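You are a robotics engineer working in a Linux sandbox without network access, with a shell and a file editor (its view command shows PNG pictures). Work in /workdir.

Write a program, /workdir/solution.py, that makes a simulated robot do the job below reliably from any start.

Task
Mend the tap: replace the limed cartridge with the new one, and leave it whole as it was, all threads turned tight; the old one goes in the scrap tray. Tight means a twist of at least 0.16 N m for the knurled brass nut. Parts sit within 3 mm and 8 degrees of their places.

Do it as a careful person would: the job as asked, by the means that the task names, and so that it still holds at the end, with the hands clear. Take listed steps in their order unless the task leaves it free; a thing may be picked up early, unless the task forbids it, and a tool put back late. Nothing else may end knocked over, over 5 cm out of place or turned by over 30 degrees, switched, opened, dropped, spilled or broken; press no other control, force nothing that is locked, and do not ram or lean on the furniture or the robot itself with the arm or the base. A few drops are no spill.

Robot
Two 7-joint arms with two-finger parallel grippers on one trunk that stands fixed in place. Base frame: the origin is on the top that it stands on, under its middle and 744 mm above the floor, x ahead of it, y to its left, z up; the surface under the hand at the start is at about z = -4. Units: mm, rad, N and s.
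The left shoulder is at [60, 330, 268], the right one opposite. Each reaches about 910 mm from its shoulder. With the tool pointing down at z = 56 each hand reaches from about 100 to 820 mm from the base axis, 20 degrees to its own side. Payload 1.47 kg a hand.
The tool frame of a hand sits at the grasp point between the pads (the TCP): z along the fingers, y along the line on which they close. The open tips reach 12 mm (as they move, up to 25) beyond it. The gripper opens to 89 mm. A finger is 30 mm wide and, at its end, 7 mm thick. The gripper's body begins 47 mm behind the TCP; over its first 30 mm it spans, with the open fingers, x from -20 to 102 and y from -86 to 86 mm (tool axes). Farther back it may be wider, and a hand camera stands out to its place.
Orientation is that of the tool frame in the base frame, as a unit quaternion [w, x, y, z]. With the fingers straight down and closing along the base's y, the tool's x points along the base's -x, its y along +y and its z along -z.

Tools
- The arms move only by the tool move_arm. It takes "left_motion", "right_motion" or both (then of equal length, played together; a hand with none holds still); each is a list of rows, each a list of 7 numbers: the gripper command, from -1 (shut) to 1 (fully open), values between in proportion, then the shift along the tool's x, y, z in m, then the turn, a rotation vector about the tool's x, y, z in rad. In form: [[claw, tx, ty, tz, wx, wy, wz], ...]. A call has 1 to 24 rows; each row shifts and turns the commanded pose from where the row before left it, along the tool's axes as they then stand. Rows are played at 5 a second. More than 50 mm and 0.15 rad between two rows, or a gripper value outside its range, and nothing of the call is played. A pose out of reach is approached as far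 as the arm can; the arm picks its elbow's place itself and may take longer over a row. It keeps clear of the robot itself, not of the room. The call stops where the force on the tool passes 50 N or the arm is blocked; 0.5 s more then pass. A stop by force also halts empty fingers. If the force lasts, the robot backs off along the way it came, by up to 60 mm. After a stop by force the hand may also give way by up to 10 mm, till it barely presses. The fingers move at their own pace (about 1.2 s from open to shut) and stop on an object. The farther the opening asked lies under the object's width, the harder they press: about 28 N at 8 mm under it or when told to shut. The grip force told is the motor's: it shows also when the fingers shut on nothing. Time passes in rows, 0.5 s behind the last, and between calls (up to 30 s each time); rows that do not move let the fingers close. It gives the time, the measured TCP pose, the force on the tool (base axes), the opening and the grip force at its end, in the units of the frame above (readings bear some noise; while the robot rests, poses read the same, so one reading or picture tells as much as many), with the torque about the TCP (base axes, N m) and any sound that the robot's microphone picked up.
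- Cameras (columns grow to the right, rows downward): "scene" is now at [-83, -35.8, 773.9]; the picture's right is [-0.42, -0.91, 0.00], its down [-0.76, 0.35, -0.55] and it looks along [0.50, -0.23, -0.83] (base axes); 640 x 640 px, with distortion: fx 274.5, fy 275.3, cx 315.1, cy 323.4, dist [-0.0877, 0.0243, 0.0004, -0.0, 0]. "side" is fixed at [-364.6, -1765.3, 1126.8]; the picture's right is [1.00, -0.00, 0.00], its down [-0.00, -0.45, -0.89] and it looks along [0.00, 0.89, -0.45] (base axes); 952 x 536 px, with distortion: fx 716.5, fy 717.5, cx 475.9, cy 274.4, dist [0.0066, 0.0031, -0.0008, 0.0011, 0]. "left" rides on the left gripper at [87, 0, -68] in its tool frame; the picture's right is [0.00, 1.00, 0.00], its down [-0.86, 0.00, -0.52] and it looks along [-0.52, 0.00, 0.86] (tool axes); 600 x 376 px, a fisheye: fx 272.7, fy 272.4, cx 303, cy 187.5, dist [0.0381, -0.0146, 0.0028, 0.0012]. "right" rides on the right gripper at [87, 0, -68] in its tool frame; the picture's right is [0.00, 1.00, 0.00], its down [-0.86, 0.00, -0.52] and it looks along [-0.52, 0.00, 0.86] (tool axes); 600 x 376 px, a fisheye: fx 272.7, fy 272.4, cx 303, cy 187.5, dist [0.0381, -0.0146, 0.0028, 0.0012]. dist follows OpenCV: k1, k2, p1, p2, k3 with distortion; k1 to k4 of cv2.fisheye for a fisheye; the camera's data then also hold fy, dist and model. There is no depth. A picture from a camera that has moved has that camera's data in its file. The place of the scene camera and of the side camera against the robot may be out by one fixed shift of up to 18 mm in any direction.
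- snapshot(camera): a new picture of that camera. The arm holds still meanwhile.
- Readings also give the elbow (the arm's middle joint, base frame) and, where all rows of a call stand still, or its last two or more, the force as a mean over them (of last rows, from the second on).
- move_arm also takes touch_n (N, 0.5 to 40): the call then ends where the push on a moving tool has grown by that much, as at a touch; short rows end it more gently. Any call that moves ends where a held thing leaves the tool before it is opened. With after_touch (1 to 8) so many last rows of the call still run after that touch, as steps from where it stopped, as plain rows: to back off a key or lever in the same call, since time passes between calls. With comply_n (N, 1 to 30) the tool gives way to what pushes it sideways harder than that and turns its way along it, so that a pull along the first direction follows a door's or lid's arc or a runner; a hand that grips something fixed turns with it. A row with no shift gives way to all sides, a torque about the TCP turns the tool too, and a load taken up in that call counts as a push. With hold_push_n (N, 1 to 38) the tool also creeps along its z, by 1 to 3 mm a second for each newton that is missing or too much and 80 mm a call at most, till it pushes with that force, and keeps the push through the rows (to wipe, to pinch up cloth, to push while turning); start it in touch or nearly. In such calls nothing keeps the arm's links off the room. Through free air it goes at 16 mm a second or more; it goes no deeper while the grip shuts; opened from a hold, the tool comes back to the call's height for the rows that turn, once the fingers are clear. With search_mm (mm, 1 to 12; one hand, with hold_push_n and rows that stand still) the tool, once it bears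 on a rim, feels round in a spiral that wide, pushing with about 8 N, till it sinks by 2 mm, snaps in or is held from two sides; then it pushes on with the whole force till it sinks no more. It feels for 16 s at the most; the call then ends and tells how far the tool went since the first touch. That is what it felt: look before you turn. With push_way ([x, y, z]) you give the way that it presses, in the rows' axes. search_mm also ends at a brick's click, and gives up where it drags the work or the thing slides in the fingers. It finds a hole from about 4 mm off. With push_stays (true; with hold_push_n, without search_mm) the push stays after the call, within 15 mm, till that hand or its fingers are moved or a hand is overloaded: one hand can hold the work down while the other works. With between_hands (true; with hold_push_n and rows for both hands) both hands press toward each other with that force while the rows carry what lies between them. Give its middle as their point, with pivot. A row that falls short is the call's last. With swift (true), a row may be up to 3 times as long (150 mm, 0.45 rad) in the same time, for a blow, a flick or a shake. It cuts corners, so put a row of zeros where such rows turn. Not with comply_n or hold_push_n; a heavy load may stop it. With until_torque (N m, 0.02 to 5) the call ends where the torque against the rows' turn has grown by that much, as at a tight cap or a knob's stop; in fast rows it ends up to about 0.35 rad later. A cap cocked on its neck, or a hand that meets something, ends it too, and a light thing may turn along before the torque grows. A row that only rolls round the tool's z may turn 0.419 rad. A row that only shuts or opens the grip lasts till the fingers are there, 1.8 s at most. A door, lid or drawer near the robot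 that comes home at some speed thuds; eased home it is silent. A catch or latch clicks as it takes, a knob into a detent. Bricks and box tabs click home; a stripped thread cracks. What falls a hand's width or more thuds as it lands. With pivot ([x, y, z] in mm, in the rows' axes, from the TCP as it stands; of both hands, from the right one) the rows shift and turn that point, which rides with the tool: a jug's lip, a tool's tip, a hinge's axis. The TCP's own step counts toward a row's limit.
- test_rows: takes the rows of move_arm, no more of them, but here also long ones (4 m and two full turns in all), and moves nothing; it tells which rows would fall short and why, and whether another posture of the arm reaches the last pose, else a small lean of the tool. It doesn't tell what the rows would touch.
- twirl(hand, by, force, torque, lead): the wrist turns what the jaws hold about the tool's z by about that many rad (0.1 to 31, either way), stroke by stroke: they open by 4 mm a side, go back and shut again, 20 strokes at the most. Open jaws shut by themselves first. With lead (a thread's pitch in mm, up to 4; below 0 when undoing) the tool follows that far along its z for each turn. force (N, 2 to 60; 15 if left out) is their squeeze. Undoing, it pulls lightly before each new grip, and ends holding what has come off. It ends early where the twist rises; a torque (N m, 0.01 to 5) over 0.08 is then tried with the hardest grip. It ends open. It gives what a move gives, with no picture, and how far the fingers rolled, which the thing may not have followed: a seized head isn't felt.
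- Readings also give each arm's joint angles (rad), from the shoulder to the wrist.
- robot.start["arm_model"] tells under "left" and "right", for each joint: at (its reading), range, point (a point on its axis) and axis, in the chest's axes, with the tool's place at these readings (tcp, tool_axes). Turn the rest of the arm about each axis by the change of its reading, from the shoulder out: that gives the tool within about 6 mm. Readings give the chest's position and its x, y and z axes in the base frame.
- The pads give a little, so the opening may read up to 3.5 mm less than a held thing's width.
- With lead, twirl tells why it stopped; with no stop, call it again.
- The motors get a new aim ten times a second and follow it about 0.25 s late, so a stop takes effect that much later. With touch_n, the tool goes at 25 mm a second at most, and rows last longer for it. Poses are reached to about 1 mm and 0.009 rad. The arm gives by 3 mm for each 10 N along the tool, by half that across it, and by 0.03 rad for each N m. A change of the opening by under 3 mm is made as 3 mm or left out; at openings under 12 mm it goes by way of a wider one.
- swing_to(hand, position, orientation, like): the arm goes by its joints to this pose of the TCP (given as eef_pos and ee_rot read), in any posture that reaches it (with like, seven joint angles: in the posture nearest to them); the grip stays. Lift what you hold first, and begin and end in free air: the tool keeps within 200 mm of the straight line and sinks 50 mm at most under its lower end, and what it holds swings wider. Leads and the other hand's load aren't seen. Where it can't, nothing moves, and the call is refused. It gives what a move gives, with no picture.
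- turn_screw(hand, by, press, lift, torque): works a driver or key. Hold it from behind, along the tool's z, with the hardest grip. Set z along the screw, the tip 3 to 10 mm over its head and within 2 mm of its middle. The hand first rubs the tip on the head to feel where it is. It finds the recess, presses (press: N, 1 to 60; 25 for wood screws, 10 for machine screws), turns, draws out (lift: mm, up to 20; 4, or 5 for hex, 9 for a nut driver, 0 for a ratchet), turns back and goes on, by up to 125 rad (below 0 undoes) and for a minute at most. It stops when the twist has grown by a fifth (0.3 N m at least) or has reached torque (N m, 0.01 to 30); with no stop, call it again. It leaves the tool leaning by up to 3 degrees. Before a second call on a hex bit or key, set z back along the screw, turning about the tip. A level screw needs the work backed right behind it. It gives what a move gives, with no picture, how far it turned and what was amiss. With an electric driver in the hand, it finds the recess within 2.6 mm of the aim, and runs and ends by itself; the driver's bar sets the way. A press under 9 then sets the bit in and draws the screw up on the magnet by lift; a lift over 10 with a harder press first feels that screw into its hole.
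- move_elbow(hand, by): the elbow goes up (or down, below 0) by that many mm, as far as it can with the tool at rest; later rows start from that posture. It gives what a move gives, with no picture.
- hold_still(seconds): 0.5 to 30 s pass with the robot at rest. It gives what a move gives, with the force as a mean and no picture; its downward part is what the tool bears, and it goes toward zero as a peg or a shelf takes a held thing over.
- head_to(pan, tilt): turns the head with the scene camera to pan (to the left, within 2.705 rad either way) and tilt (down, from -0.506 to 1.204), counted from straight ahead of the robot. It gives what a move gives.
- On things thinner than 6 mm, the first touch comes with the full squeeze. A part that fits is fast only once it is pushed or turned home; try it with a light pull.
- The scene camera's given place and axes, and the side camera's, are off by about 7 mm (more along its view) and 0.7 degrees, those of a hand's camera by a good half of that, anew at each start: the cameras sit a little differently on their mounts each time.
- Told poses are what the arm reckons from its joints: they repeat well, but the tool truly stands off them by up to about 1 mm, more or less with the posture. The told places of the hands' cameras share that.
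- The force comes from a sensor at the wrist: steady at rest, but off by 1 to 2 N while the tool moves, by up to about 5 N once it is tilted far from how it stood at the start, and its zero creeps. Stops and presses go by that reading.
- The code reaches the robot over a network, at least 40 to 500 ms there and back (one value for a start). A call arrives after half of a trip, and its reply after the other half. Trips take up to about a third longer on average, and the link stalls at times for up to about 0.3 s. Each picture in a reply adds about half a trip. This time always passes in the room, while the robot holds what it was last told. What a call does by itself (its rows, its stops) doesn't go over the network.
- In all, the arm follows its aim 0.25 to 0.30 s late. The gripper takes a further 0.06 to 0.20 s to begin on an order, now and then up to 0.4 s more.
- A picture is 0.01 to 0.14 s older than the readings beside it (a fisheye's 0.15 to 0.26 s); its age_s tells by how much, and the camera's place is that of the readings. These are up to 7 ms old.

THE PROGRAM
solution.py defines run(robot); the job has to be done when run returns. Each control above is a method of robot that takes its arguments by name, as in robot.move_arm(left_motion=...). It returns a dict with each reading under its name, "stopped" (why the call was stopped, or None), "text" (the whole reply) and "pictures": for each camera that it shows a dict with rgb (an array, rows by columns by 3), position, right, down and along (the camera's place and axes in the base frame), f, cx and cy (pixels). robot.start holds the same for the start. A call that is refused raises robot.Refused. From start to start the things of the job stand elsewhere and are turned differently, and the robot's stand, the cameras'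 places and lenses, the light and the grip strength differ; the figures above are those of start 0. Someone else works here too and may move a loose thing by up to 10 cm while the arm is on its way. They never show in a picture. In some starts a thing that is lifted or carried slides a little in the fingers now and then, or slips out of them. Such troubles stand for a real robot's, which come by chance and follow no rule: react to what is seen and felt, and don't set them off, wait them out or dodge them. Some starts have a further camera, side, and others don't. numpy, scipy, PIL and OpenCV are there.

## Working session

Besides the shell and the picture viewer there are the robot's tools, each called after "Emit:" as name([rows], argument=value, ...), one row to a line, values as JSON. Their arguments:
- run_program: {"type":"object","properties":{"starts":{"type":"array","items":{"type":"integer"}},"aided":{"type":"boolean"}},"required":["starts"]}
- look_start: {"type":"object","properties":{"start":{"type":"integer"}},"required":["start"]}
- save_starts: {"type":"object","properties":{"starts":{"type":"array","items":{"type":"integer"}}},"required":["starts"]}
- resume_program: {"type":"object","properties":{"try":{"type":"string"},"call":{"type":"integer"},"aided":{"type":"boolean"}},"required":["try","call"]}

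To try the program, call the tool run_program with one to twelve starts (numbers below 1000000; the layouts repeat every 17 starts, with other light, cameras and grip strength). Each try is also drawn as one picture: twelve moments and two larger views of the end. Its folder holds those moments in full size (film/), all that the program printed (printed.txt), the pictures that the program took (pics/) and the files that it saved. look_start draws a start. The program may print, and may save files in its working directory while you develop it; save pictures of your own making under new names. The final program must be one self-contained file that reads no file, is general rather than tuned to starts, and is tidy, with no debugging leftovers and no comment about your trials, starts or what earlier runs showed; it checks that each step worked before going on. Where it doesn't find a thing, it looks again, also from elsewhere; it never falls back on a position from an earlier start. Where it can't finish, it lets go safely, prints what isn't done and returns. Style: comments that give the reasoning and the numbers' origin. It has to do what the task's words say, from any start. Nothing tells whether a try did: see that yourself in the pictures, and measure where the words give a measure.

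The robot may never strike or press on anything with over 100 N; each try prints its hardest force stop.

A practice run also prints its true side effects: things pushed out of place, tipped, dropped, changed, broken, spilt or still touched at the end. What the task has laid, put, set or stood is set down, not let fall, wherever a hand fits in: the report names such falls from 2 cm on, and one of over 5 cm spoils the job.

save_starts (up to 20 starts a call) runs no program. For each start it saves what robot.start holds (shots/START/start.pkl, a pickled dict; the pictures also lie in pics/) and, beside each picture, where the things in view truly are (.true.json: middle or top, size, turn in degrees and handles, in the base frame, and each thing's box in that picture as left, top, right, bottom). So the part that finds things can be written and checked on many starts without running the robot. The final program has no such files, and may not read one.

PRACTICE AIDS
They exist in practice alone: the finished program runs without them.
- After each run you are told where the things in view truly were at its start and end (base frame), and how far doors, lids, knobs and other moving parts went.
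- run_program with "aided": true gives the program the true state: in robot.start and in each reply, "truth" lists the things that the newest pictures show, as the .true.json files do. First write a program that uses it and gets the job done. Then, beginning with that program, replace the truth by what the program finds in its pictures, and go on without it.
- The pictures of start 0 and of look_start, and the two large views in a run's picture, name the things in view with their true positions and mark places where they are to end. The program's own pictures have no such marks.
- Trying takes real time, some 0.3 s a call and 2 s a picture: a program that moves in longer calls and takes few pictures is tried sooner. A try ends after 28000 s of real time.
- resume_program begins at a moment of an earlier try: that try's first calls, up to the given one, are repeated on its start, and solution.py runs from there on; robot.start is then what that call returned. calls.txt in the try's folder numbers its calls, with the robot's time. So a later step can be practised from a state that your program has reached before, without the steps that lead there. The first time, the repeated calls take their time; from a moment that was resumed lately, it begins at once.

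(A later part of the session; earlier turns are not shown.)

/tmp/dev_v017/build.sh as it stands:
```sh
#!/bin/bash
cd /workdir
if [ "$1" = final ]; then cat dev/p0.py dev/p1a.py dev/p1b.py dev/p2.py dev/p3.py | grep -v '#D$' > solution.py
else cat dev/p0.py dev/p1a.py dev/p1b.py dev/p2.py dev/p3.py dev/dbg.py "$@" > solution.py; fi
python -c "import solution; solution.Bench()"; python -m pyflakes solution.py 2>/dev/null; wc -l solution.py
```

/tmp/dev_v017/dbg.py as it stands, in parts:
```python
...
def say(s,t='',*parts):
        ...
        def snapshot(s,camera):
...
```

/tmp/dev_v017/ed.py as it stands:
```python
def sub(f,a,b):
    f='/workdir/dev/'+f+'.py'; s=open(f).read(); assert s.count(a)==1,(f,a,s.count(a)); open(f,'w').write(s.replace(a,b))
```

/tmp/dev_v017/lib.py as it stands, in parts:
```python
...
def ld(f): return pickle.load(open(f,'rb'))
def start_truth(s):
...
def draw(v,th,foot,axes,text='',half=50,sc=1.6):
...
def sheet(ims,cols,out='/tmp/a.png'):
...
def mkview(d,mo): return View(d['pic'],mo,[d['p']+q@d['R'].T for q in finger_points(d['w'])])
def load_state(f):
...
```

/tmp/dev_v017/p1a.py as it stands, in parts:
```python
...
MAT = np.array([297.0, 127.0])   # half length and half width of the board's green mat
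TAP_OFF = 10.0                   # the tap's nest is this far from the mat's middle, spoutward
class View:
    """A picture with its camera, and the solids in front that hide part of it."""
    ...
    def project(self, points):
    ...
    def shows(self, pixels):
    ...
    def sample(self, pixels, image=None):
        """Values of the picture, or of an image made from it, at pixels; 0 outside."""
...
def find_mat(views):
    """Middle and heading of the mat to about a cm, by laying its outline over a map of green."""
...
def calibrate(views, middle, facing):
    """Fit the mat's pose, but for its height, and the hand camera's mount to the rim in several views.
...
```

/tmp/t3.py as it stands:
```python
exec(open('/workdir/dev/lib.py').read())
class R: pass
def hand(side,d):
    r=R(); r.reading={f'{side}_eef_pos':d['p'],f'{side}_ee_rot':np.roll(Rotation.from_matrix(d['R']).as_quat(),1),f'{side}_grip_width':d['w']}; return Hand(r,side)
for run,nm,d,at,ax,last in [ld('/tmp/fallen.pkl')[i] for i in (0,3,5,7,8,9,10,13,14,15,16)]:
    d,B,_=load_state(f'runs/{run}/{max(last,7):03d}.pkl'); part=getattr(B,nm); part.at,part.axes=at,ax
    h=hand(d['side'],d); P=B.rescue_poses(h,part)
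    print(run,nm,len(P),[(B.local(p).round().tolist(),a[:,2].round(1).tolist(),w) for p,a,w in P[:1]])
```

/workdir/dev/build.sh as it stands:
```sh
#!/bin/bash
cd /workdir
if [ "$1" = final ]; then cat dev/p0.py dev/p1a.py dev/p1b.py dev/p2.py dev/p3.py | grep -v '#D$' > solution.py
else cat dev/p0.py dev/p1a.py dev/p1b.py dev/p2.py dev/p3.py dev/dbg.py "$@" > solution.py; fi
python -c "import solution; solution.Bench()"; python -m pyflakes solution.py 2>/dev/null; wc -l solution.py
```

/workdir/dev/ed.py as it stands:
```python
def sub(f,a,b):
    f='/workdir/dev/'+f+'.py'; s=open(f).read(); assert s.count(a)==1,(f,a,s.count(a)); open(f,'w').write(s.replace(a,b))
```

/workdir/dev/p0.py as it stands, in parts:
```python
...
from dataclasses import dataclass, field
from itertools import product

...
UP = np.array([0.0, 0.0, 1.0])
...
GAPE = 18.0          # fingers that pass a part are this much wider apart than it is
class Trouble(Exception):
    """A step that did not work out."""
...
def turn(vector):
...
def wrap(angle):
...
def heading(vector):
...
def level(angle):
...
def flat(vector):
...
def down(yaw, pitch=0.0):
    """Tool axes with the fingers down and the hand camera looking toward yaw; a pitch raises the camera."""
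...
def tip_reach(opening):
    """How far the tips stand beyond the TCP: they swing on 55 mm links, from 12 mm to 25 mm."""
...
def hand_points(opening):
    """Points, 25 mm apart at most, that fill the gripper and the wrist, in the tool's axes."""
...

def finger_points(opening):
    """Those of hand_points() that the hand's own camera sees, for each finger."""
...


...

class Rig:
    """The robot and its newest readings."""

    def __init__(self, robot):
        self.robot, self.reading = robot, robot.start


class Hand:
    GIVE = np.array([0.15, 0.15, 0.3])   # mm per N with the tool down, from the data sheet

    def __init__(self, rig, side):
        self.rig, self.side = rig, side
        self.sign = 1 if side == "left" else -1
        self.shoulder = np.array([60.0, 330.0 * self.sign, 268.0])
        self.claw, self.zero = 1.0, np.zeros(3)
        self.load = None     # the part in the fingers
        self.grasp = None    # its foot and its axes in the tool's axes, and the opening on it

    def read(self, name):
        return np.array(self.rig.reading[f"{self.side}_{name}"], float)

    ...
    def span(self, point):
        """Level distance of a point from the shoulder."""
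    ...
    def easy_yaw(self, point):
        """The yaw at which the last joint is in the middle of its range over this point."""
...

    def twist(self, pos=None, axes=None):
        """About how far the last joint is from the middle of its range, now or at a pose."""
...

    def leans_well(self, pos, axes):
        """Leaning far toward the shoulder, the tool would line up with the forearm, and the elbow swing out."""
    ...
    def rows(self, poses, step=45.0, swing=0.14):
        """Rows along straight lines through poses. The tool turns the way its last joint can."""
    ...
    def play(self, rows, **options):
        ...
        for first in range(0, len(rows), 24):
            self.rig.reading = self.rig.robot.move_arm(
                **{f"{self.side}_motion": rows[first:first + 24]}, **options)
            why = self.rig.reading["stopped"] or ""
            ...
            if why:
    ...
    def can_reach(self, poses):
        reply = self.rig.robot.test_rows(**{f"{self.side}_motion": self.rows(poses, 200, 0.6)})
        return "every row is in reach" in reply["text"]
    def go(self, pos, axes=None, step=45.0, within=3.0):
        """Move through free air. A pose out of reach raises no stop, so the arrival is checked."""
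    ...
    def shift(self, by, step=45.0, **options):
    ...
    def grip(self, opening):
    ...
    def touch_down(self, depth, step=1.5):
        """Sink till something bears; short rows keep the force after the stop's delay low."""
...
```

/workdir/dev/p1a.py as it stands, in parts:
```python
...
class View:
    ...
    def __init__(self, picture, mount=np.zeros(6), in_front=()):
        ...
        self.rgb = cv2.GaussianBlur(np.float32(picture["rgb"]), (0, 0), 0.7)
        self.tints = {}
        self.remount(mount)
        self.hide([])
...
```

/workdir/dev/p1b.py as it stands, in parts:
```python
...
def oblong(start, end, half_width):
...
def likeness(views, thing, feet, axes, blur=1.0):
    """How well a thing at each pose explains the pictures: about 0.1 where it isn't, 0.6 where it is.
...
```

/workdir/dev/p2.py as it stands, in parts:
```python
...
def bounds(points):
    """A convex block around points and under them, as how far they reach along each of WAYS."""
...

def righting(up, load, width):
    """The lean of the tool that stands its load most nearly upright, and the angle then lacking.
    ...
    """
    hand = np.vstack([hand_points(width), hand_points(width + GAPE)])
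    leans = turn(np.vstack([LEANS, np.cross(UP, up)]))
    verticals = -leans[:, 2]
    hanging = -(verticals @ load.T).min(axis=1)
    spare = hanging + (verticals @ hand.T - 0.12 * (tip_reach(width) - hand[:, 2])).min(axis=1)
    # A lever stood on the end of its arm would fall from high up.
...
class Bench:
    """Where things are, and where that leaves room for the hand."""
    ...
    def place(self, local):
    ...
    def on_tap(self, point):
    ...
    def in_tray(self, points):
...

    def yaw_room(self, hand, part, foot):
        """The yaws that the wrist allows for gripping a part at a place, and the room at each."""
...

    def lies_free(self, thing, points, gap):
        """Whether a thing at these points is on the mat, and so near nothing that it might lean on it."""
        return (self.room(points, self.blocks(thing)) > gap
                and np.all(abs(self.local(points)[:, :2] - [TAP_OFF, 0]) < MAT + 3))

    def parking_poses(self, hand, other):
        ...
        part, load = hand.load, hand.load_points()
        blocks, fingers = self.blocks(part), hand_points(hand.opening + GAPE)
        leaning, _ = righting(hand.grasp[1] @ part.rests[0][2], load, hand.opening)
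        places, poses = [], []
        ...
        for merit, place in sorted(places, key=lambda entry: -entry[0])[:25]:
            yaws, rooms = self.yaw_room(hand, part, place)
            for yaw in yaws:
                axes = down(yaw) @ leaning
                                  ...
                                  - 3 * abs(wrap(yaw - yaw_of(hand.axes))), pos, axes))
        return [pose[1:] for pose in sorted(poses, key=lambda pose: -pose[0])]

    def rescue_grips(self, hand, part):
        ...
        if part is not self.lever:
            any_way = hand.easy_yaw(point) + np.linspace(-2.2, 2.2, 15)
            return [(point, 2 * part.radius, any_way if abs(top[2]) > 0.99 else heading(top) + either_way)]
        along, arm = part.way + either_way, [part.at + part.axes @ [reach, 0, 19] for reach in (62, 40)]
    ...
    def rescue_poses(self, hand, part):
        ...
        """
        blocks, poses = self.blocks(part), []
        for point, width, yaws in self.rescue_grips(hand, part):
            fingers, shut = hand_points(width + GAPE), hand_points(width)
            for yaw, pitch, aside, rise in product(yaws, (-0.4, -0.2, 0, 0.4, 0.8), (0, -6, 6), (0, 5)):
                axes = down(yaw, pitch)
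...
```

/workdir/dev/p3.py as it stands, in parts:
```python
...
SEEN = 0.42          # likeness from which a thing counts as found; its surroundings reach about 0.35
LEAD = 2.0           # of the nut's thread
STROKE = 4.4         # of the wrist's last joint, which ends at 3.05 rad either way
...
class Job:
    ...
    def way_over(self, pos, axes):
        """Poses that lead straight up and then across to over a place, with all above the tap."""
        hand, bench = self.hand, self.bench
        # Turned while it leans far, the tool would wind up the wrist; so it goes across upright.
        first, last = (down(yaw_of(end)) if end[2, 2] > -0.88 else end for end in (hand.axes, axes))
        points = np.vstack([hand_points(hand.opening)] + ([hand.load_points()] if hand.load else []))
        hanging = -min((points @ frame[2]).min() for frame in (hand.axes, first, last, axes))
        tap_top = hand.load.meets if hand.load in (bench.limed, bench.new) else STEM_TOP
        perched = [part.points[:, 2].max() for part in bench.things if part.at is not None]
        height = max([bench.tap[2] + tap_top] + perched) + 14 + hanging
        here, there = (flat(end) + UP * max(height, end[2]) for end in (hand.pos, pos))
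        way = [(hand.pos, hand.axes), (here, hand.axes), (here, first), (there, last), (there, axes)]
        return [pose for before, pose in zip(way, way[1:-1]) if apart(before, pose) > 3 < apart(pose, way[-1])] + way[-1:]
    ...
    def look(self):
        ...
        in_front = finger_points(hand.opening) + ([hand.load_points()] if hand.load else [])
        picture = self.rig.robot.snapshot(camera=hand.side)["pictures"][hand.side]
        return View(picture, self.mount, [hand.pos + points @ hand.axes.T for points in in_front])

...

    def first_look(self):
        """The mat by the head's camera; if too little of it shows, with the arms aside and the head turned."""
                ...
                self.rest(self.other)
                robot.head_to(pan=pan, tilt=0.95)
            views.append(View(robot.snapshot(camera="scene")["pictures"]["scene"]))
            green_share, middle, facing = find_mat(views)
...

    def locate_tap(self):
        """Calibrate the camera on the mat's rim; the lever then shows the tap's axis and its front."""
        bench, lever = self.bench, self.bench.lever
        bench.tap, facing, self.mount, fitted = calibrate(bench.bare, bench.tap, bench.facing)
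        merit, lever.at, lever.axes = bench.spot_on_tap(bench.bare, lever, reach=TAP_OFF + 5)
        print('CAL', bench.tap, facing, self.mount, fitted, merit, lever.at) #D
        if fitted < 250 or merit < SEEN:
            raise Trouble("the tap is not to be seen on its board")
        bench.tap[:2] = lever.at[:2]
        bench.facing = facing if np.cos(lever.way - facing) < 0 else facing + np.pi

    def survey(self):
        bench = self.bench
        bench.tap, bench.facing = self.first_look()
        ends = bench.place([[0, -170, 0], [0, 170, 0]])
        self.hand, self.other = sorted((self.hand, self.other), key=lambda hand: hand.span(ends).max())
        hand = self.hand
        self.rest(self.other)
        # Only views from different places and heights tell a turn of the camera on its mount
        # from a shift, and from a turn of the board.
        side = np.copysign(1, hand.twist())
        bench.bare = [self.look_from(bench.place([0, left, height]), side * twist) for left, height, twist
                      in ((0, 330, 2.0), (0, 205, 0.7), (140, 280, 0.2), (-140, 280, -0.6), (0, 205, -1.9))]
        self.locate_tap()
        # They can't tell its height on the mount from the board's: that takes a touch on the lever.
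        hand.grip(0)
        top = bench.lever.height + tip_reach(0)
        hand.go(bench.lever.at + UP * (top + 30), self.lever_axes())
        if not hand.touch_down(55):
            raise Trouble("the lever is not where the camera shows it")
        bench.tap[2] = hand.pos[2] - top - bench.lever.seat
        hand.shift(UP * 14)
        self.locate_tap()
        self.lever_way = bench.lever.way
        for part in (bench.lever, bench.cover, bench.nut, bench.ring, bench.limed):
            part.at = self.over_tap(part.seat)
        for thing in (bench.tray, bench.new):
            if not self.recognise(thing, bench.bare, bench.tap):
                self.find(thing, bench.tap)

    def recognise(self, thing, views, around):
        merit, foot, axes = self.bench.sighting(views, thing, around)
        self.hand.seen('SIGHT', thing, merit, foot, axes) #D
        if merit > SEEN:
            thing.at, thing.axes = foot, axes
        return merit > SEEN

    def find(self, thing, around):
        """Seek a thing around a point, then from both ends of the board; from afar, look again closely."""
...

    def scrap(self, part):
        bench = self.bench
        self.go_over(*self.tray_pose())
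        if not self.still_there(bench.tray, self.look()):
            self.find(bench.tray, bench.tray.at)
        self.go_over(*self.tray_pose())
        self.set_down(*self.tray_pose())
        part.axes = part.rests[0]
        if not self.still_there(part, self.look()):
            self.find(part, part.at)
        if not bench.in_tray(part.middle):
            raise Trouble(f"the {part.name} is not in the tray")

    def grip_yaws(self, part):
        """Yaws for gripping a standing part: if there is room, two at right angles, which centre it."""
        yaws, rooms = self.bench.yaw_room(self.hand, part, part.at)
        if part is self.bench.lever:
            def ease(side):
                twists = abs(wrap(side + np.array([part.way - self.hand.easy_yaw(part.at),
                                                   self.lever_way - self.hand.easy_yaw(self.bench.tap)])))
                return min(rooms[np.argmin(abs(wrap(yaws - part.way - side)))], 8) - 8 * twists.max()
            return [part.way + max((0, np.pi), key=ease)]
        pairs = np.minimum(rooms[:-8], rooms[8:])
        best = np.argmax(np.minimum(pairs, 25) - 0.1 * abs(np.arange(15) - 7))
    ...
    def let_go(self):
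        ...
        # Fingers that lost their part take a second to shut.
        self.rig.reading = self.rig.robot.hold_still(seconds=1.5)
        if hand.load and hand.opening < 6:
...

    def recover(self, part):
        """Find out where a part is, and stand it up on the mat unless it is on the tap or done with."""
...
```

Emit:
save_starts(starts=[57,58,59,60,61,62,63,64,65,66,67,68,69,70,71,72,73,74,75,76])

```text
shots/57: start.pkl, pics/000_scene.true.json, pics/000_right.true.json, pics/000_left.true.json, pics/000_side.true.json
shots/58: start.pkl, pics/000_scene.true.json, pics/000_right.true.json, pics/000_left.true.json, pics/000_side.true.json
shots/59: start.pkl, pics/000_scene.true.json, pics/000_right.true.json, pics/000_left.true.json, pics/000_side.true.json
shots/60: start.pkl, pics/000_scene.true.json, pics/000_right.true.json, pics/000_left.true.json, pics/000_side.true.json
shots/61: start.pkl, pics/000_scene.true.json, pics/000_right.true.json, pics/000_left.true.json, pics/000_side.true.json
shots/62: start.pkl, pics/000_scene.true.json, pics/000_right.true.json, pics/000_left.true.json, pics/000_side.true.json
shots/63: start.pkl, pics/000_scene.true.json, pics/000_right.true.json, pics/000_left.true.json, pics/000_side.true.json
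shots/64: start.pkl, pics/000_scene.true.json, pics/000_right.true.json, pics/000_left.true.json, pics/000_side.true.json
shots/65: start.pkl, pics/000_scene.true.json, pics/000_right.true.json, pics/000_left.true.json, pics/000_side.true.json
shots/66: start.pkl, pics/000_scene.true.json, pics/000_right.true.json, pics/000_left.true.json, pics/000_side.true.json
shots/67: start.pkl, pics/000_scene.true.json, pics/000_right.true.json, pics/000_left.true.json, pics/000_side.true.json
shots/68: start.pkl, pics/000_scene.true.json, pics/000_right.true.json, pics/000_left.true.json, pics/000_side.true.json
shots/69: start.pkl, pics/000_scene.true.json, pics/000_right.true.json, pics/000_left.true.json, pics/000_side.true.json
shots/70: start.pkl, pics/000_scene.true.json, pics/000_right.true.json, pics/000_left.true.json, pics/000_side.true.json
shots/71: start.pkl, pics/000_scene.true.json, pics/000_right.true.json, pics/000_left.true.json, pics/000_side.true.json
shots/72: start.pkl, pics/000_scene.true.json, pics/000_right.true.json, pics/000_left.true.json, pics/000_side.true.json
shots/73: start.pkl, pics/000_scene.true.json, pics/000_right.true.json, pics/000_left.true.json, pics/000_side.true.json
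shots/74: start.pkl, pics/000_scene.true.json, pics/000_right.true.json, pics/000_left.true.json, pics/000_side.true.json
shots/75: start.pkl, pics/000_scene.true.json, pics/000_right.true.json, pics/000_left.true.json, pics/000_side.true.json
shots/76: start.pkl, pics/000_scene.true.json, pics/000_right.true.json, pics/000_left.true.json, pics/000_side.true.json
```

Emit:
save_starts(starts=[77,78,79,80,81,82,83,84,85,86,87,88,89,90,91,92,93,94,95,96])

```text
start 77: the simulator could not run this start; take another
shots/78: start.pkl, pics/000_scene.true.json, pics/000_right.true.json, pics/000_left.true.json, pics/000_side.true.json
shots/79: start.pkl, pics/000_scene.true.json, pics/000_right.true.json, pics/000_left.true.json, pics/000_side.true.json
shots/80: start.pkl, pics/000_scene.true.json, pics/000_right.true.json, pics/000_left.true.json, pics/000_side.true.json
shots/81: start.pkl, pics/000_scene.true.json, pics/000_right.true.json, pics/000_left.true.json, pics/000_side.true.json
shots/82: start.pkl, pics/000_scene.true.json, pics/000_right.true.json, pics/000_left.true.json, pics/000_side.true.json
shots/83: start.pkl, pics/000_scene.true.json, pics/000_right.true.json, pics/000_left.true.json, pics/000_side.true.json
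shots/84: start.pkl, pics/000_scene.true.json, pics/000_right.true.json, pics/000_left.true.json, pics/000_side.true.json
shots/85: start.pkl, pics/000_scene.true.json, pics/000_right.true.json, pics/000_left.true.json, pics/000_side.true.json
shots/86: start.pkl, pics/000_scene.true.json, pics/000_right.true.json, pics/000_left.true.json, pics/000_side.true.json
shots/87: start.pkl, pics/000_scene.true.json, pics/000_right.true.json, pics/000_left.true.json, pics/000_side.true.json
shots/88: start.pkl, pics/000_scene.true.json, pics/000_right.true.json, pics/000_left.true.json, pics/000_side.true.json
shots/89: start.pkl, pics/000_scene.true.json, pics/000_right.true.json, pics/000_left.true.json, pics/000_side.true.json
shots/90: start.pkl, pics/000_scene.true.json, pics/000_right.true.json, pics/000_left.true.json, pics/000_side.true.json
shots/91: start.pkl, pics/000_scene.true.json, pics/000_right.true.json, pics/000_left.true.json, pics/000_side.true.json
shots/92: start.pkl, pics/000_scene.true.json, pics/000_right.true.json, pics/000_left.true.json, pics/000_side.true.json
shots/93: start.pkl, pics/000_scene.true.json, pics/000_right.true.json, pics/000_left.true.json, pics/000_side.true.json
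shots/94: start.pkl, pics/000_scene.true.json, pics/000_right.true.json, pics/000_left.true.json, pics/000_side.true.json
shots/95: start.pkl, pics/000_scene.true.json, pics/000_right.true.json, pics/000_left.true.json, pics/000_side.true.json
shots/96: start.pkl, pics/000_scene.true.json, pics/000_right.true.json, pics/000_left.true.json, pics/000_side.true.json
```

```bash
cd /workdir && cat > dev/col.py <<'E'
exec(open('/workdir/dev/lib.py').read())
def bench_of(s):
    st=start_truth(s); b=[t for t in st['truth'] if t['name']=='tap work board' and 'centre' in t]
    if not b: return None
    b=b[0]; B=Bench(); B.facing=np.radians(b['yaw']+90); B.tap=np.array(b['centre'])-level(B.facing)*10; return B
STARTS=[s for s in range(97) if os.path.exists(f'/workdir/shots/{s}/start.pkl')]
E
cat > /tmp/t.py <<'E'
exec(open('/workdir/dev/col.py').read())
R=[]
for s in STARTS:
    B=bench_of(s); P=ld(f'shots/{s}/start.pkl')['pictures']
    g=B.place(np.array(list(product(range(-100,121,10),range(-280,281,10),[0]))))
    for c in ('scene','left','right'):
        v=View(P[c]); px=v.project(g); ok=v.shows(px)
        if ok.sum()<150: continue
        rgb=v.sample(px)[ok]; L=np.log((rgb+8)/84); w=L[:,0]-L[:,1]
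        sel=(w<np.percentile(w,15)+0.1)&(abs(L[:,2]-L[:,1])<0.35)
        if sel.mean()<0.3: continue
        m=np.median(rgb[sel],0); l=np.log((m+8)/84); R.append((s,c,l[0]-l[1],l[2]-l[1],l[1],sel.mean(),m))
for name,k in (('warm',2),('cold',3),('green',4)):
    for cams in (('scene',),('left','right')):
        r=sorted([x for x in R if x[1] in cams],key=lambda x:x[k]); print(name,cams[0],len(r),np.percentile([x[k] for x in r],[0,3,16,50,84,97,100]),[(x[0],x[1][0]) for x in r[:4]+r[-4:]])
print([x for x in R if x[0]==17])
pickle.dump(R,open('/tmp/col.pkl','wb'))
E
python /tmp/t.py | sed 's/np.float..//g'
```

```text
warm scene 92 [-0.61 -0.5  -0.42 -0.32 -0.25 -0.2  -0.19] [(3, 's'), (71, 's'), (66, 's'), (91, 's'), (25, 's'), (84, 's'), (92, 's'), (17, 's')]
warm left 185 [-0.56 -0.48 -0.4  -0.3  -0.21 -0.16 -0.11] [(63, 'r'), (60, 'r'), (50, 'r'), (6, 'l'), (13, 'l'), (0, 'r'), (58, 'l'), (17, 'r')]
cold scene 92 [-0.23 -0.16 -0.12 -0.06  0.    0.06  0.12] [(37, 's'), (28, 's'), (64, 's'), (13, 's'), (63, 's'), (75, 's'), (30, 's'), (90, 's')]
cold left 185 [-0.28 -0.18 -0.13 -0.07  0.01  0.05  0.08] [(64, 'l'), (64, 'r'), (67, 'l'), (46, 'r'), (19, 'r'), (75, 'l'), (63, 'l'), (30, 'l')]
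green scene 92 [-0.47 -0.4  -0.18 -0.03  0.1   0.23  0.39] [(91, 's'), (66, 's'), (6, 's'), (83, 's'), (70, 's'), (58, 's'), (75, 's'), (24, 's')]
green left 185 [-0.64 -0.34 -0.14  0.01  0.19  0.36  0.51] [(64, 'l'), (64, 'r'), (66, 'r'), (91, 'l'), (34, 'r'), (70, 'l'), (9, 'r'), (70, 'r')]
[(17, 'scene', (-0.18572456), (-0.14985786), (0.11730609), (0.6895499618611747), array([70.45, 86.45, 73.31], dtype=float32)), (17, 'left', (-0.20754732), (-0.11081463), (0.011992026), (0.7218487394957983), array([61.08, 77.01, 68.1 ], dtype=float32)), (17, 'right', (-0.11483011), (-0.043369636), (0.29240307), (0.6442605997931747), array([ 92.32, 104.53,  99.75], dtype=float32))]
```

```bash
cd /workdir && cat > dev/stills.py <<'E'
exec(open('/workdir/dev/lib.py').read())
KEY={'scrap tray':'tray','limed cartridge':'limed','new cartridge':'new'}
def stills(pat):
    for dd in sorted(glob.glob(f'/workdir/runs/{pat}')):
        for l in open(dd+'/printed.txt'):
            m=re.match(r'still (.*) pic (\d+) merit ([\d.]+)',l)
            if m: yield dd,int(m.group(2)),KEY.get(m.group(1),m.group(1))
def matcol(B,v):
    px=v.project(B.place(np.array(list(product(range(-100,121,10),range(-280,281,10),[0]))))); return np.median(v.sample(px)[v.shows(px)],0)
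E
cat > /tmp/t.py <<'E'
exec(open('/workdir/dev/stills.py').read())
for s in (17,21):
    print(s,[np.round(matcol(*load_state(f'runs/021_start{s}/{n:03d}.pkl')[1:])).astype(int).tolist() for n in range(7,20)])
res={}
for dd,n,nm in stills('021_*'):
    r=[]
    for k in (0,1,2):
        d,B,v=load_state(f'{dd}/{n:03d}.pkl'); part=getattr(B,nm); g=np.float32([54,76,70.5])/matcol(B,v)
        if k==1: v.rgb*=g
        if k==2: v.rgb*=g/g[1]
        m,f,a=B.spot([v],part,part.axes,part.middle,reach=8,swing=.3); r.append(m)
    res.setdefault(nm,[]).append(r)
for nm,r in res.items(): print(nm,'mean',np.mean(r,0),'min',np.min(r,0))
E
python /tmp/t.py | sed 's/np.float..//g'
```

```text
17 [[87, 93, 90], [71, 82, 76], [81, 87, 84], [66, 77, 71], [84, 83, 79], [66, 71, 67], [77, 84, 74], [59, 69, 64], [95, 96, 92], [109, 111, 112], [80, 79, 77], [97, 101, 96], [94, 82, 79]]
21 [[78, 88, 91], [68, 80, 80], [56, 73, 75], [83, 100, 105], [62, 68, 71], [73, 79, 80], [63, 73, 74], [59, 67, 68], [84, 85, 93], [89, 71, 74], [56, 76, 76], [59, 77, 78], [61, 82, 82]]
tray mean [0.77 0.74 0.72] min [0.72 0.66 0.63]
limed mean [0.67 0.46 0.43] min [0.59 0.24 0.22]
new mean [0.68 0.71 0.71] min [0.5  0.64 0.65]
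ring mean [0.73 0.72 0.7 ] min [0.54 0.49 0.45]
nut mean [0.66 0.62 0.61] min [0.39 0.29 0.29]
cover mean [0.63 0.59 0.59] min [0.5  0.44 0.43]
lever mean [0.67 0.66 0.66] min [0.54 0.59 0.59]
```

```bash
cd /workdir && grep -h -A1 '^CAL' runs/021_*/printed.txt | grep -o -E '\] [0-9]{3} 0\.[0-9]{2}' | tr -d ']\n'; echo; cat > /tmp/t.py <<'E'
exec(open('/workdir/dev/stills.py').read()); exec(open('/workdir/dev/col.py').read())
def gain(v):
    red,green,_=np.moveaxis(cv2.blur(v.rgb,(7,7))+8,-1,0)
    return float(np.clip(0.74/np.percentile(red/green,2),0.85,1))
res={}; G=[]
for dd,n,nm in stills('021_*'):
  for nm in [nm]+['tray']*(nm=='limed'):
    r=[]
    for k in (0,1):
        d,B,v=load_state(f'{dd}/{n:03d}.pkl'); part=getattr(B,nm); g=gain(v)
        if k==1: v.rgb[...,0]*=g; G.append(g)
        m,f,a=B.spot([v],part,part.axes,part.middle,reach=8,swing=.3); r.append(m)
    res.setdefault(nm,[]).append(r)
for nm,r in res.items(): print(nm,'mean',np.mean(r,0),'min',np.min(r,0))
print(np.percentile(G,[0,5,20,50]),[gain(load_state(f'runs/021_start17/{n:03d}.pkl')[2]) for n in (7,15,23)])
out=[]
for s in STARTS:
    B=bench_of(s); v=View(ld(f'shots/{s}/start.pkl')['pictures']['scene']); g=gain(v); v.rgb[...,0]*=g
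    m,mid,f=find_mat([v]); out.append((round(m,2),s,round(g,2),round(norm(flat(mid-B.place([10,0,0])))),round(np.degrees(wrap(2*(f-B.facing))/2),1)))
print(sorted(out)[:14]); print(sorted(out,key=lambda o:-o[3])[:8])
E
python /tmp/t.py | sed 's/np.float..//g'
```

```text
 308 0.53 310 0.52 609 0.56 609 0.56 619 0.55 623 0.55 727 0.52 735 0.52 627 0.61 623 0.61 613 0.53 613 0.53 696 0.56 693 0.56 586 0.56 586 0.56 590 0.56 589 0.56 604 0.62 596 0.62 627 0.56 630 0.57 526 0.44 531 0.44
tray mean [0.77 0.77] min [0.7 0.7]
limed mean [0.67 0.67] min [0.59 0.59]
new mean [0.68 0.68] min [0.5 0.5]
ring mean [0.73 0.73] min [0.54 0.54]
nut mean [0.66 0.66] min [0.39 0.39]
cover mean [0.63 0.64] min [0.5 0.5]
lever mean [0.67 0.67] min [0.54 0.57]
[0.87 0.93 1.   1.  ] [0.943080723285675, 0.853855311870575, 0.8672407865524292]
[((0.62), 25, 0.91, 41, (-0.5)), ((0.63), 8, 0.97, 51, (-0.5)), ((0.64), 69, 1.0, 21, (0.0)), ((0.64), 76, 1.0, 18, (1.0)), ((0.64), 93, 1.0, 34, (1.0)), ((0.66), 20, 0.96, 16, (0.5)), ((0.66), 35, 0.99, 22, (0.0)), ((0.66), 42, 1.0, 62, (-0.5)), ((0.67), 43, 1.0, 24, (-0.7)), ((0.67), 52, 1.0, 21, (0.0)), ((0.67), 59, 0.96, 11, (1.0)), ((0.68), 1, 0.91, 19, (0.0)), ((0.68), 18, 0.97, 9, (0.0)), ((0.68), 54, 1.0, 9, (0.5))]
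[((0.66), 42, 1.0, 62, (-0.5)), ((0.63), 8, 0.97, 51, (-0.5)), ((0.62), 25, 0.91, 41, (-0.5)), ((0.7), 57, 1.0, 37, (-0.7)), ((0.64), 93, 1.0, 34, (1.0)), ((0.7), 10, 0.9, 32, (0.0)), ((0.71), 37, 0.91, 30, (-0.7)), ((0.71), 63, 1.0, 27, (-1.5))]
```

```bash
cd /workdir && python - <<'E'
exec(open('dev/ed.py').read())
sub('p1a','''        self.tints = {}
''','''        # The greenest fiftieth of a picture is mat; if that is less green than usual, a red cast is taken out.
        red, green, _ = np.moveaxis(cv2.blur(self.rgb, (7, 7)) + 8, -1, 0)
        self.rgb[..., 0] *= np.clip(0.74 / np.percentile(red / green, 2), 0.82, 1)
        self.tints = {}
''')
E
cat > /tmp/t.py <<'E'
exec(open('/workdir/dev/stills.py').read())
ims=[]
for s in (17,23,24,25,28):
    d,B,_=load_state(f'runs/021_start{s}/007.pkl'); V=[mkview(ld(f'runs/021_start{s}/{n:03d}.pkl'),d['mount']) for n in range(2,7)]
    mid=B.place([10,0,0]); r=[]
    for off in (-120,-90,-60,60,90,120,0):
        m,f,mo,n=calibrate(V,B.place([25,off,0]),B.facing+0.02); r.append((round(norm(m-mid),1),int(n)))
    m,f,a=B.spot_on_tap(V,B.lever,15); print(s,r,round(m,2))
    if s in (28,17): ims+=[np.vstack([draw(v,B.lever,f,a,f'{likeness([v],B.lever,f[None],a[None])[0]:.2f}',half=75,sc=1.4)]) for v in V]
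sheet(ims,5)
E
python /tmp/t.py | sed 's/np.float..//g'
```

```text
17 [((97.6), 329), ((0.3), 588), ((0.3), 589), ((0.3), 590), ((0.3), 588), ((92.3), 380), ((0.3), 590)] 0.55
23 [((0.6), 691), ((0.6), 689), ((0.6), 691), ((0.6), 691), ((134.8), 396), ((154.2), 376), ((0.6), 693)] 0.56
24 [((115.7), 339), ((0.6), 593), ((0.6), 594), ((0.6), 596), ((0.6), 596), ((112.9), 378), ((0.6), 596)] 0.57
25 [((132.3), 298), ((0.7), 589), ((0.7), 591), ((0.7), 589), ((0.7), 591), ((140.0), 341), ((0.7), 590)] 0.57
28 [((117.9), 327), ((0.4), 525), ((0.4), 525), ((0.4), 528), ((0.4), 527), ((100.9), 407), ((0.4), 528)] 0.44
```

View /tmp/a.png

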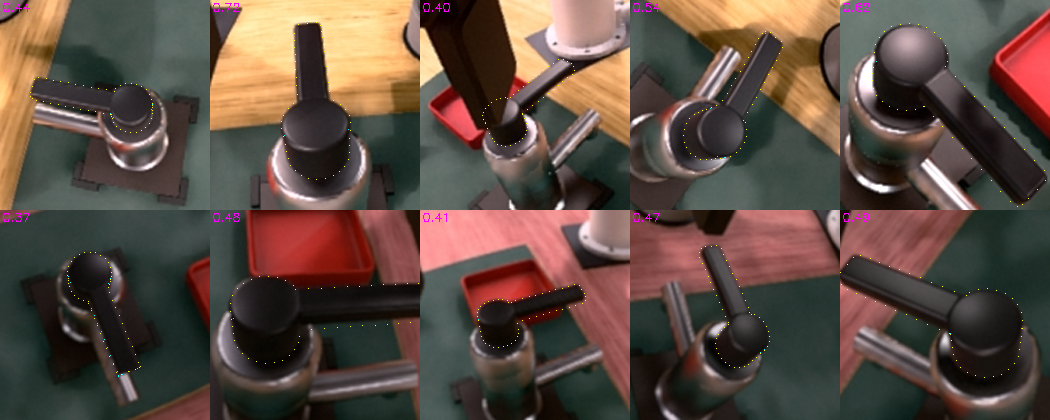

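```bash
cd /workdir && python - <<'E'
exec(open('dev/ed.py').read())
def block(f,a,b,new):
    f='/workdir/dev/'+f+'.py'; s=open(f).read(); i=s.index(a); j=s.index(b,i) if b else len(s); open(f,'w').write(s[:i]+new+s[j:])
open('dev/ed.py','a').write('''def block(f,a,b,new):
    f='/workdir/dev/'+f+'.py'; s=open(f).read(); i=s.index(a); j=s.index(b,i) if b else len(s); open(f,'w').write(s[:i]+new+s[j:])
''')
sub('p3','''LEAD = 2.0 ''','''CONFIRMED = 0.34     # enough where it is expected; bare mat reaches about 0.15
LEAD = 2.0 ''')
block('p3','    def first_look','    def recognise','''    def locate_tap(self):
        """Calibrate the camera on the mat's rim; the lever then shows the tap's axis and its front."""
        bench, lever = self.bench, self.bench.lever
        bench.tap, facing, self.mount, fitted = calibrate(bench.bare, bench.tap, bench.facing)
        merit, lever.at, lever.axes = bench.spot_on_tap(bench.bare, lever, reach=TAP_OFF + 5)
        print('CAL', bench.tap, facing, self.mount, fitted, merit, lever.at) #D
        bench.tap[:2] = lever.at[:2]
        bench.facing = facing if np.cos(lever.way - facing) < 0 else facing + np.pi
        return fitted > 250 and merit > CONFIRMED   # about 600 points of the rim are in view

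    def measure_tap(self):
        """Choose the hand, and let it see and feel where the tap is. False if it isn't there."""
        bench = self.bench
        ends = bench.place([[0, -170, 0], [0, 170, 0]])
        self.hand, self.other = sorted((self.hand, self.other), key=lambda hand: hand.span(ends).max())
        hand = self.hand
        self.rest(self.other)
        # Only views from different places and heights tell a turn of the camera on its mount
        # from a shift, and from a turn of the board.
        side = np.copysign(1, hand.twist())
        bench.bare = [self.look_from(bench.place([0, left, height]), side * twist) for left, height, twist
                      in ((0, 330, 2.0), (0, 205, 0.7), (140, 280, 0.2), (-140, 280, -0.6), (0, 205, -1.9))]
        if not self.locate_tap():
            return False
        # They can't tell its height on the mount from the board's: that takes a touch on the lever.
        hand.grip(0)
        top = bench.lever.height + tip_reach(0)
        hand.go(bench.lever.at + UP * (top + 30), self.lever_axes())
        felt = hand.touch_down(55)
        bench.tap[2] = hand.pos[2] - top - bench.lever.seat
        hand.shift(UP * (14 if felt else 55))
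        return felt and self.locate_tap()

    def survey(self):
        """Find the mat by the head's camera, at need with the arms aside and the head turned; then all else."""
        bench, robot, views = self.bench, self.rig.robot, []
        for pan in (None, 0.0, 0.7, -0.7):
            if pan is not None:
                self.rest(self.hand)
                self.rest(self.other)
                robot.head_to(pan=pan, tilt=0.95)
            views.append(View(robot.snapshot(camera="scene")["pictures"]["scene"]))
            green_share, bench.tap, bench.facing = find_mat(views)
            if green_share > 0.55 and self.measure_tap():
                break
        else:
            raise Trouble("the tap is not to be seen on its board")
        self.lever_way = bench.lever.way
        for part in (bench.lever, bench.cover, bench.nut, bench.ring, bench.limed):
            part.at = self.over_tap(part.seat)
        for thing in (bench.tray, bench.new):
            if not self.recognise(thing, bench.bare, bench.tap):
                self.find(thing, bench.tap)

''')
sub('p3','''        if merit > SEEN:
            thing.at, thing.axes = foot, axes
        return merit > SEEN

    def way_is_free''','''        if merit > CONFIRMED:
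            thing.at, thing.axes = foot, axes
        return merit > CONFIRMED

    def way_is_free''')
block('p3','    def scrap(self','    def grip_yaws','''    def scrap(self, part):
        bench = self.bench
        self.go_over(*self.tray_pose())
        if not self.still_there(bench.tray, self.look()):
            self.find(bench.tray, bench.tray.at)
        self.go_over(*self.tray_pose())
        self.set_down(*self.tray_pose())
        part.axes = part.rests[0]
        if not self.seen_scrapped():
            raise Trouble(f"the {part.name} is not in the tray")

    def seen_scrapped(self):
        """Look whether the limed cartridge is in the tray; either of them may have been moved."""
        bench = self.bench
        view = self.look_from(bench.tray.at + UP * 200, 0)
        for thing in (bench.tray, bench.limed):
            if not self.still_there(thing, view):
                self.find(thing, thing.at)
        return bench.in_tray(bench.limed.middle)

''')
block('p3','    def recover(self',None,'''    def at_hand(self, part):
        """Whether a part is straight on the tap, or stands free on the mat with room to grip it."""
        bench, upright = self.bench, part.axes[2, 2]   # a cosine; a loose lever's is 0.97
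        if bench.on_tap(part.at):
            return upright > 0.99
        return (upright > 0.9 and bench.lies_free(part, part.points, 3)
                and bench.grip_room(part, part.at, self.grip_yaws(part)).min() > 2)

    def recover(self, part):
        """Find out where a part is, and stand it up on the mat unless it is at hand or done with."""
        self.let_go()
        for _ in range(5):
            self.find(part, part.at)
            if self.scrapped(part) or self.at_hand(part):
                return
            self.rescue(part)
        raise Trouble(f"the {part.name} does not stand up")

    def scrapped(self, part):
        return part is self.bench.limed and self.bench.in_tray(part.middle)

    def move(self, part, deliver, tries=7):
        """Take a part from wherever it is and deliver it; when that goes wrong, make good and start over."""
        for number in range(tries):
            try:
                if number:
                    self.recover(part)
                loose = not self.bench.on_tap(part.at)
                if self.scrapped(part) or loose and deliver == self.park:
                    return
                (self.pick_up if loose else self.take_off)(part)
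                return deliver(part)
            except Trouble as trouble:
                if number == tries - 1:
                    raise
                print(f"Trying again: {trouble}.")
                self.hand.say('RETRY', part) #D

    def take_out_limed(self):
        limed = self.bench.limed
        try:
            self.move(limed, self.scrap)
        except Trouble as trouble:
            # With the old cartridge out but astray, the tap can still be made whole.
            if self.hand.load or self.bench.on_tap(limed.at):
                raise
            print(f"Going on although {trouble}.")

    def tidy_up(self):
        if not self.seen_scrapped():
            self.recover(self.bench.limed)
            self.move(self.bench.limed, self.scrap)

    def steps(self):
        bench = self.bench
        outer = [bench.lever, bench.cover, bench.nut, bench.ring]
        return {"find the tap": self.survey,
                **{f"take off the {part.name}": partial(self.move, part, self.park) for part in outer},
                "take out the limed cartridge": self.take_out_limed,
                **{f"put on the {part.name}": partial(self.move, part, self.put_on)
                   for part in [bench.new] + outer[::-1]},
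                "see that the limed cartridge is in the tray": self.tidy_up}

    def withdraw(self):
        """Whatever the hand still holds is lowered till it bears, and the hand goes up clear."""
        hand = self.hand
        part, hand.load = hand.load, None
        if part and hand.opening > 6:
            hand.touch_down(250, step=3)
        hand.grip(hand.opening + GAPE)
        hand.go(flat(hand.pos) + UP * max(hand.pos[2], 300), within=60)


def succeeds(step):
    try:
        step()
    except Trouble as trouble:
        print(f"Stopped: {trouble}.")
        return False
    return True


def run(robot):
    job = Job(robot)
    steps = job.steps()
    undone = list(dropwhile(lambda name: succeeds(steps[name]), steps))
    succeeds(job.withdraw)
    if undone:
        print("Not done:", ", ".join(undone))
    else:
        print("The tap is mended and whole, and the limed cartridge is in the scrap tray.")
    print('\\n'*3000) #D
''')
sub('p0','from itertools import product','from functools import partial\nfrom itertools import dropwhile, product')
block('p0','class Rig','class Hand','''class Rig:
    """The robot and its newest readings."""

    def __init__(self, robot):
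        self.robot, self.reading = robot, robot.start

    def ask(self, control, **arguments):
        try:
            return getattr(self.robot, control)(**arguments)
        except self.robot.Refused as refusal:
            raise Trouble(f"the robot refused {control}: {refusal}") from None

    def do(self, control, **arguments):
        self.reading = self.ask(control, **arguments)

    def picture(self, camera):
        return self.ask("snapshot", camera=camera)["pictures"][camera]


''')
sub('p0','''            self.rig.reading = self.rig.robot.move_arm(
                **{f"{self.side}_motion": rows[first:first + 24]}, **options)''','''            self.rig.do("move_arm", **{f"{self.side}_motion": rows[first:first + 24]}, **options)''')
sub('p0','''        reply = self.rig.robot.test_rows(**{f"{self.side}_motion": self.rows(poses, 200, 0.6)})''','''        reply = self.rig.ask("test_rows", **{f"{self.side}_motion": self.rows(poses, 250, 0.6)[:24]})''')
sub('p3','''        picture = self.rig.robot.snapshot(camera=hand.side)["pictures"][hand.side]
        return View(picture, self.mount,''','''        return View(self.rig.picture(hand.side), self.mount,''')
sub('p3','''bench, robot, views = self.bench, self.rig.robot, []''','''bench, views = self.bench, []''')
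sub('p3','''robot.head_to(pan=pan, tilt=0.95)''','''self.rig.do("head_to", pan=pan, tilt=0.95)''')
sub('p3','''View(robot.snapshot(camera="scene")["pictures"]["scene"])''','''View(self.rig.picture("scene"))''')
sub('p3','''self.rig.reading = self.rig.robot.hold_still(seconds=1.5)''','''self.rig.do("hold_still", seconds=1.5)''')
# room for gripping
block('p2','    def yaw_room','    def lies_free','''    def grip_room(self, part, foot, yaws):
        """The room that the hand has, at each of these yaws, for gripping a part that stands at a place."""
        points, blocks = hand_points(part.gape), self.blocks(part)
        return np.array([self.room(foot + UP * part.hold + points @ down(yaw).T, blocks) for yaw in yaws])

''')
sub('p2','''            yaws, rooms = self.yaw_room(hand, part, place)
''','''            yaws = hand.yaws(place)
            rooms = self.grip_room(part, place, yaws)
''')
sub('p2','''            any_way = hand.easy_yaw(point) + np.linspace(-2.2, 2.2, 15)
            return [(point, 2 * part.radius, any_way if abs(top[2]) > 0.99 else heading(top) + either_way)]''','''            return [(point, 2 * part.radius, hand.yaws(point)[::2] if abs(top[2]) > 0.99 else heading(top) + either_way)]''')
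sub('p2','< MAT + 3))','< MAT[::-1] + 3))')
sub('p0','''    def twist(self, pos=None''','''    def yaws(self, point):
        """The yaws that the last joint allows over a point, eight to a quarter turn."""
        return self.easy_yaw(point) + np.arange(-11, 12) * np.pi / 16

    def twist(self, pos=None''')
block('p3','        yaws, rooms = self.bench.yaw_room(self.hand, part, part.at)','        pairs = np.minimum','''        hand, bench = self.hand, self.bench
        if part is bench.lever:
            def ease(side):
                twists = wrap(side + np.array([part.way - hand.easy_yaw(part.at),
                                               self.lever_way - hand.easy_yaw(bench.tap)]))
                return min(bench.grip_room(part, part.at, [part.way + side])[0], 8) - 8 * abs(twists).max()
            return [part.way + max((0, np.pi), key=ease)]
        yaws = hand.yaws(part.at)
        rooms = bench.grip_room(part, part.at, yaws)
''')
block('p2','            for yaw, pitch, aside, rise in product','        return [pose[1:]','''            for yaw, pitch, roll, aside, rise in product(
                    yaws, (-0.4, -0.2, 0, 0.4, 0.8), (0, -0.3, 0.3), (0, -7, 7), (0, 4)):
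                axes = down(yaw, pitch) @ turn([roll, 0, 0])
                pos = point + axes @ [aside, 0, 10 - tip_reach(width)]
                # The tips stay over what the part lies on, and over a lever's arm that runs under them.
                along, across, _ = abs((points - point) @ down(yaw)).T
                under = max([points[:, 2].min(), *points[(along < 20) & (across > width / 2 + 3), 2]])
                pos += axes[:, 2] / axes[2, 2] * (max(under + 1.5 - pos[2] - (fingers @ axes[2]).min(), 0) + rise)
                room = self.room(pos + fingers @ axes.T, blocks)
                # Hand and blocks are modelled a few mm too large, and a touch stops the hand.
                if room > -8 and hand.leans_well(pos, axes):
                    _, lacking = righting(part.axes @ part.rests[0][2] @ axes, (points - pos) @ axes, fingers)
                    shallow = max((point - pos) @ axes[:, 2] - tip_reach(width) + 10, 0)
                    poses.append((min(room, 6) + 3 * min(room, 0) - 12 * lacking - 3 * abs(pitch) - 25 * abs(roll)
                                  - 0.6 * shallow - 0.3 * (abs(aside) + abs(hand.twist(pos, axes))), pos, axes, width))
''')
sub('p2','''            fingers, shut = hand_points(width + GAPE), hand_points(width)
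''','''            fingers = closing_points(width)
''')
sub('p2','''        blocks, poses = self.blocks(part), []
''','''        blocks, points, poses = self.blocks(part), part.points, []
        if points[:, 2].min() < self.tap[2] - 4:   # it reaches down to the table
            blocks = np.vstack([blocks, bounds(self.place(oblong(TAP_OFF - 130, TAP_OFF + 130, 300)))])
''')
sub('p2','def righting(up, load, width):','def righting(up, load, hand):')
sub('p2','''    hand = np.vstack([hand_points(width), hand_points(width + GAPE)])
''','')
sub('p2','(tip_reach(width) - hand[:, 2])','(hand[:, 2].max() - hand[:, 2])')
sub('p2','self.blocks(part), hand_points(hand.opening + GAPE)','self.blocks(part), closing_points(hand.opening)')
sub('p2','load, hand.opening)','load, fingers)')
sub('p0','''def finger_points''','''def closing_points(width):
    """Those of a hand that is open around a part, and those of one that is shut on it."""
    return np.unique(np.vstack([hand_points(width + GAPE), hand_points(width)]), axis=0)


def finger_points''')
E
python /tmp/t3.py; dev/build.sh
```

```text
020_start3 lever 391 [([-100.0, 86.0, 33.0], [-0.1, 0.1, -1.0], 25)]
020_start7 lever 126 [([-40.0, 54.0, 47.0], [0.3, 0.1, -0.9], 32)]
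020_start2 ring 0 []
020_start11 lever 245 [([-57.0, -96.0, 40.0], [-0.1, 0.4, -0.9], 32)]
017_start3 lever 117 [([33.0, -85.0, 35.0], [0.0, 0.0, -1.0], 25)]
017_start7 nut 425 [([-2.0, 93.0, 29.0], [0.4, 0.1, -0.9], 47.0)]
017_start7 nut 170 [([-73.0, 174.0, 34.0], [-0.1, -0.4, -0.9], 47.0)]
017_start7 new 94 [([-28.0, 96.0, 29.0], [0.2, -0.0, -1.0], 30)]
017_start7 new 321 [([129.0, -101.0, 40.0], [0.0, 0.0, -1.0], 30)]
017_start2 nut 156 [([4.0, 9.0, 137.0], [0.0, 0.0, -1.0], 47.0)]
016_start0 limed 110 [([43.0, -86.0, 31.0], [-0.1, 0.4, -0.9], 30)]
1498 solution.py
```

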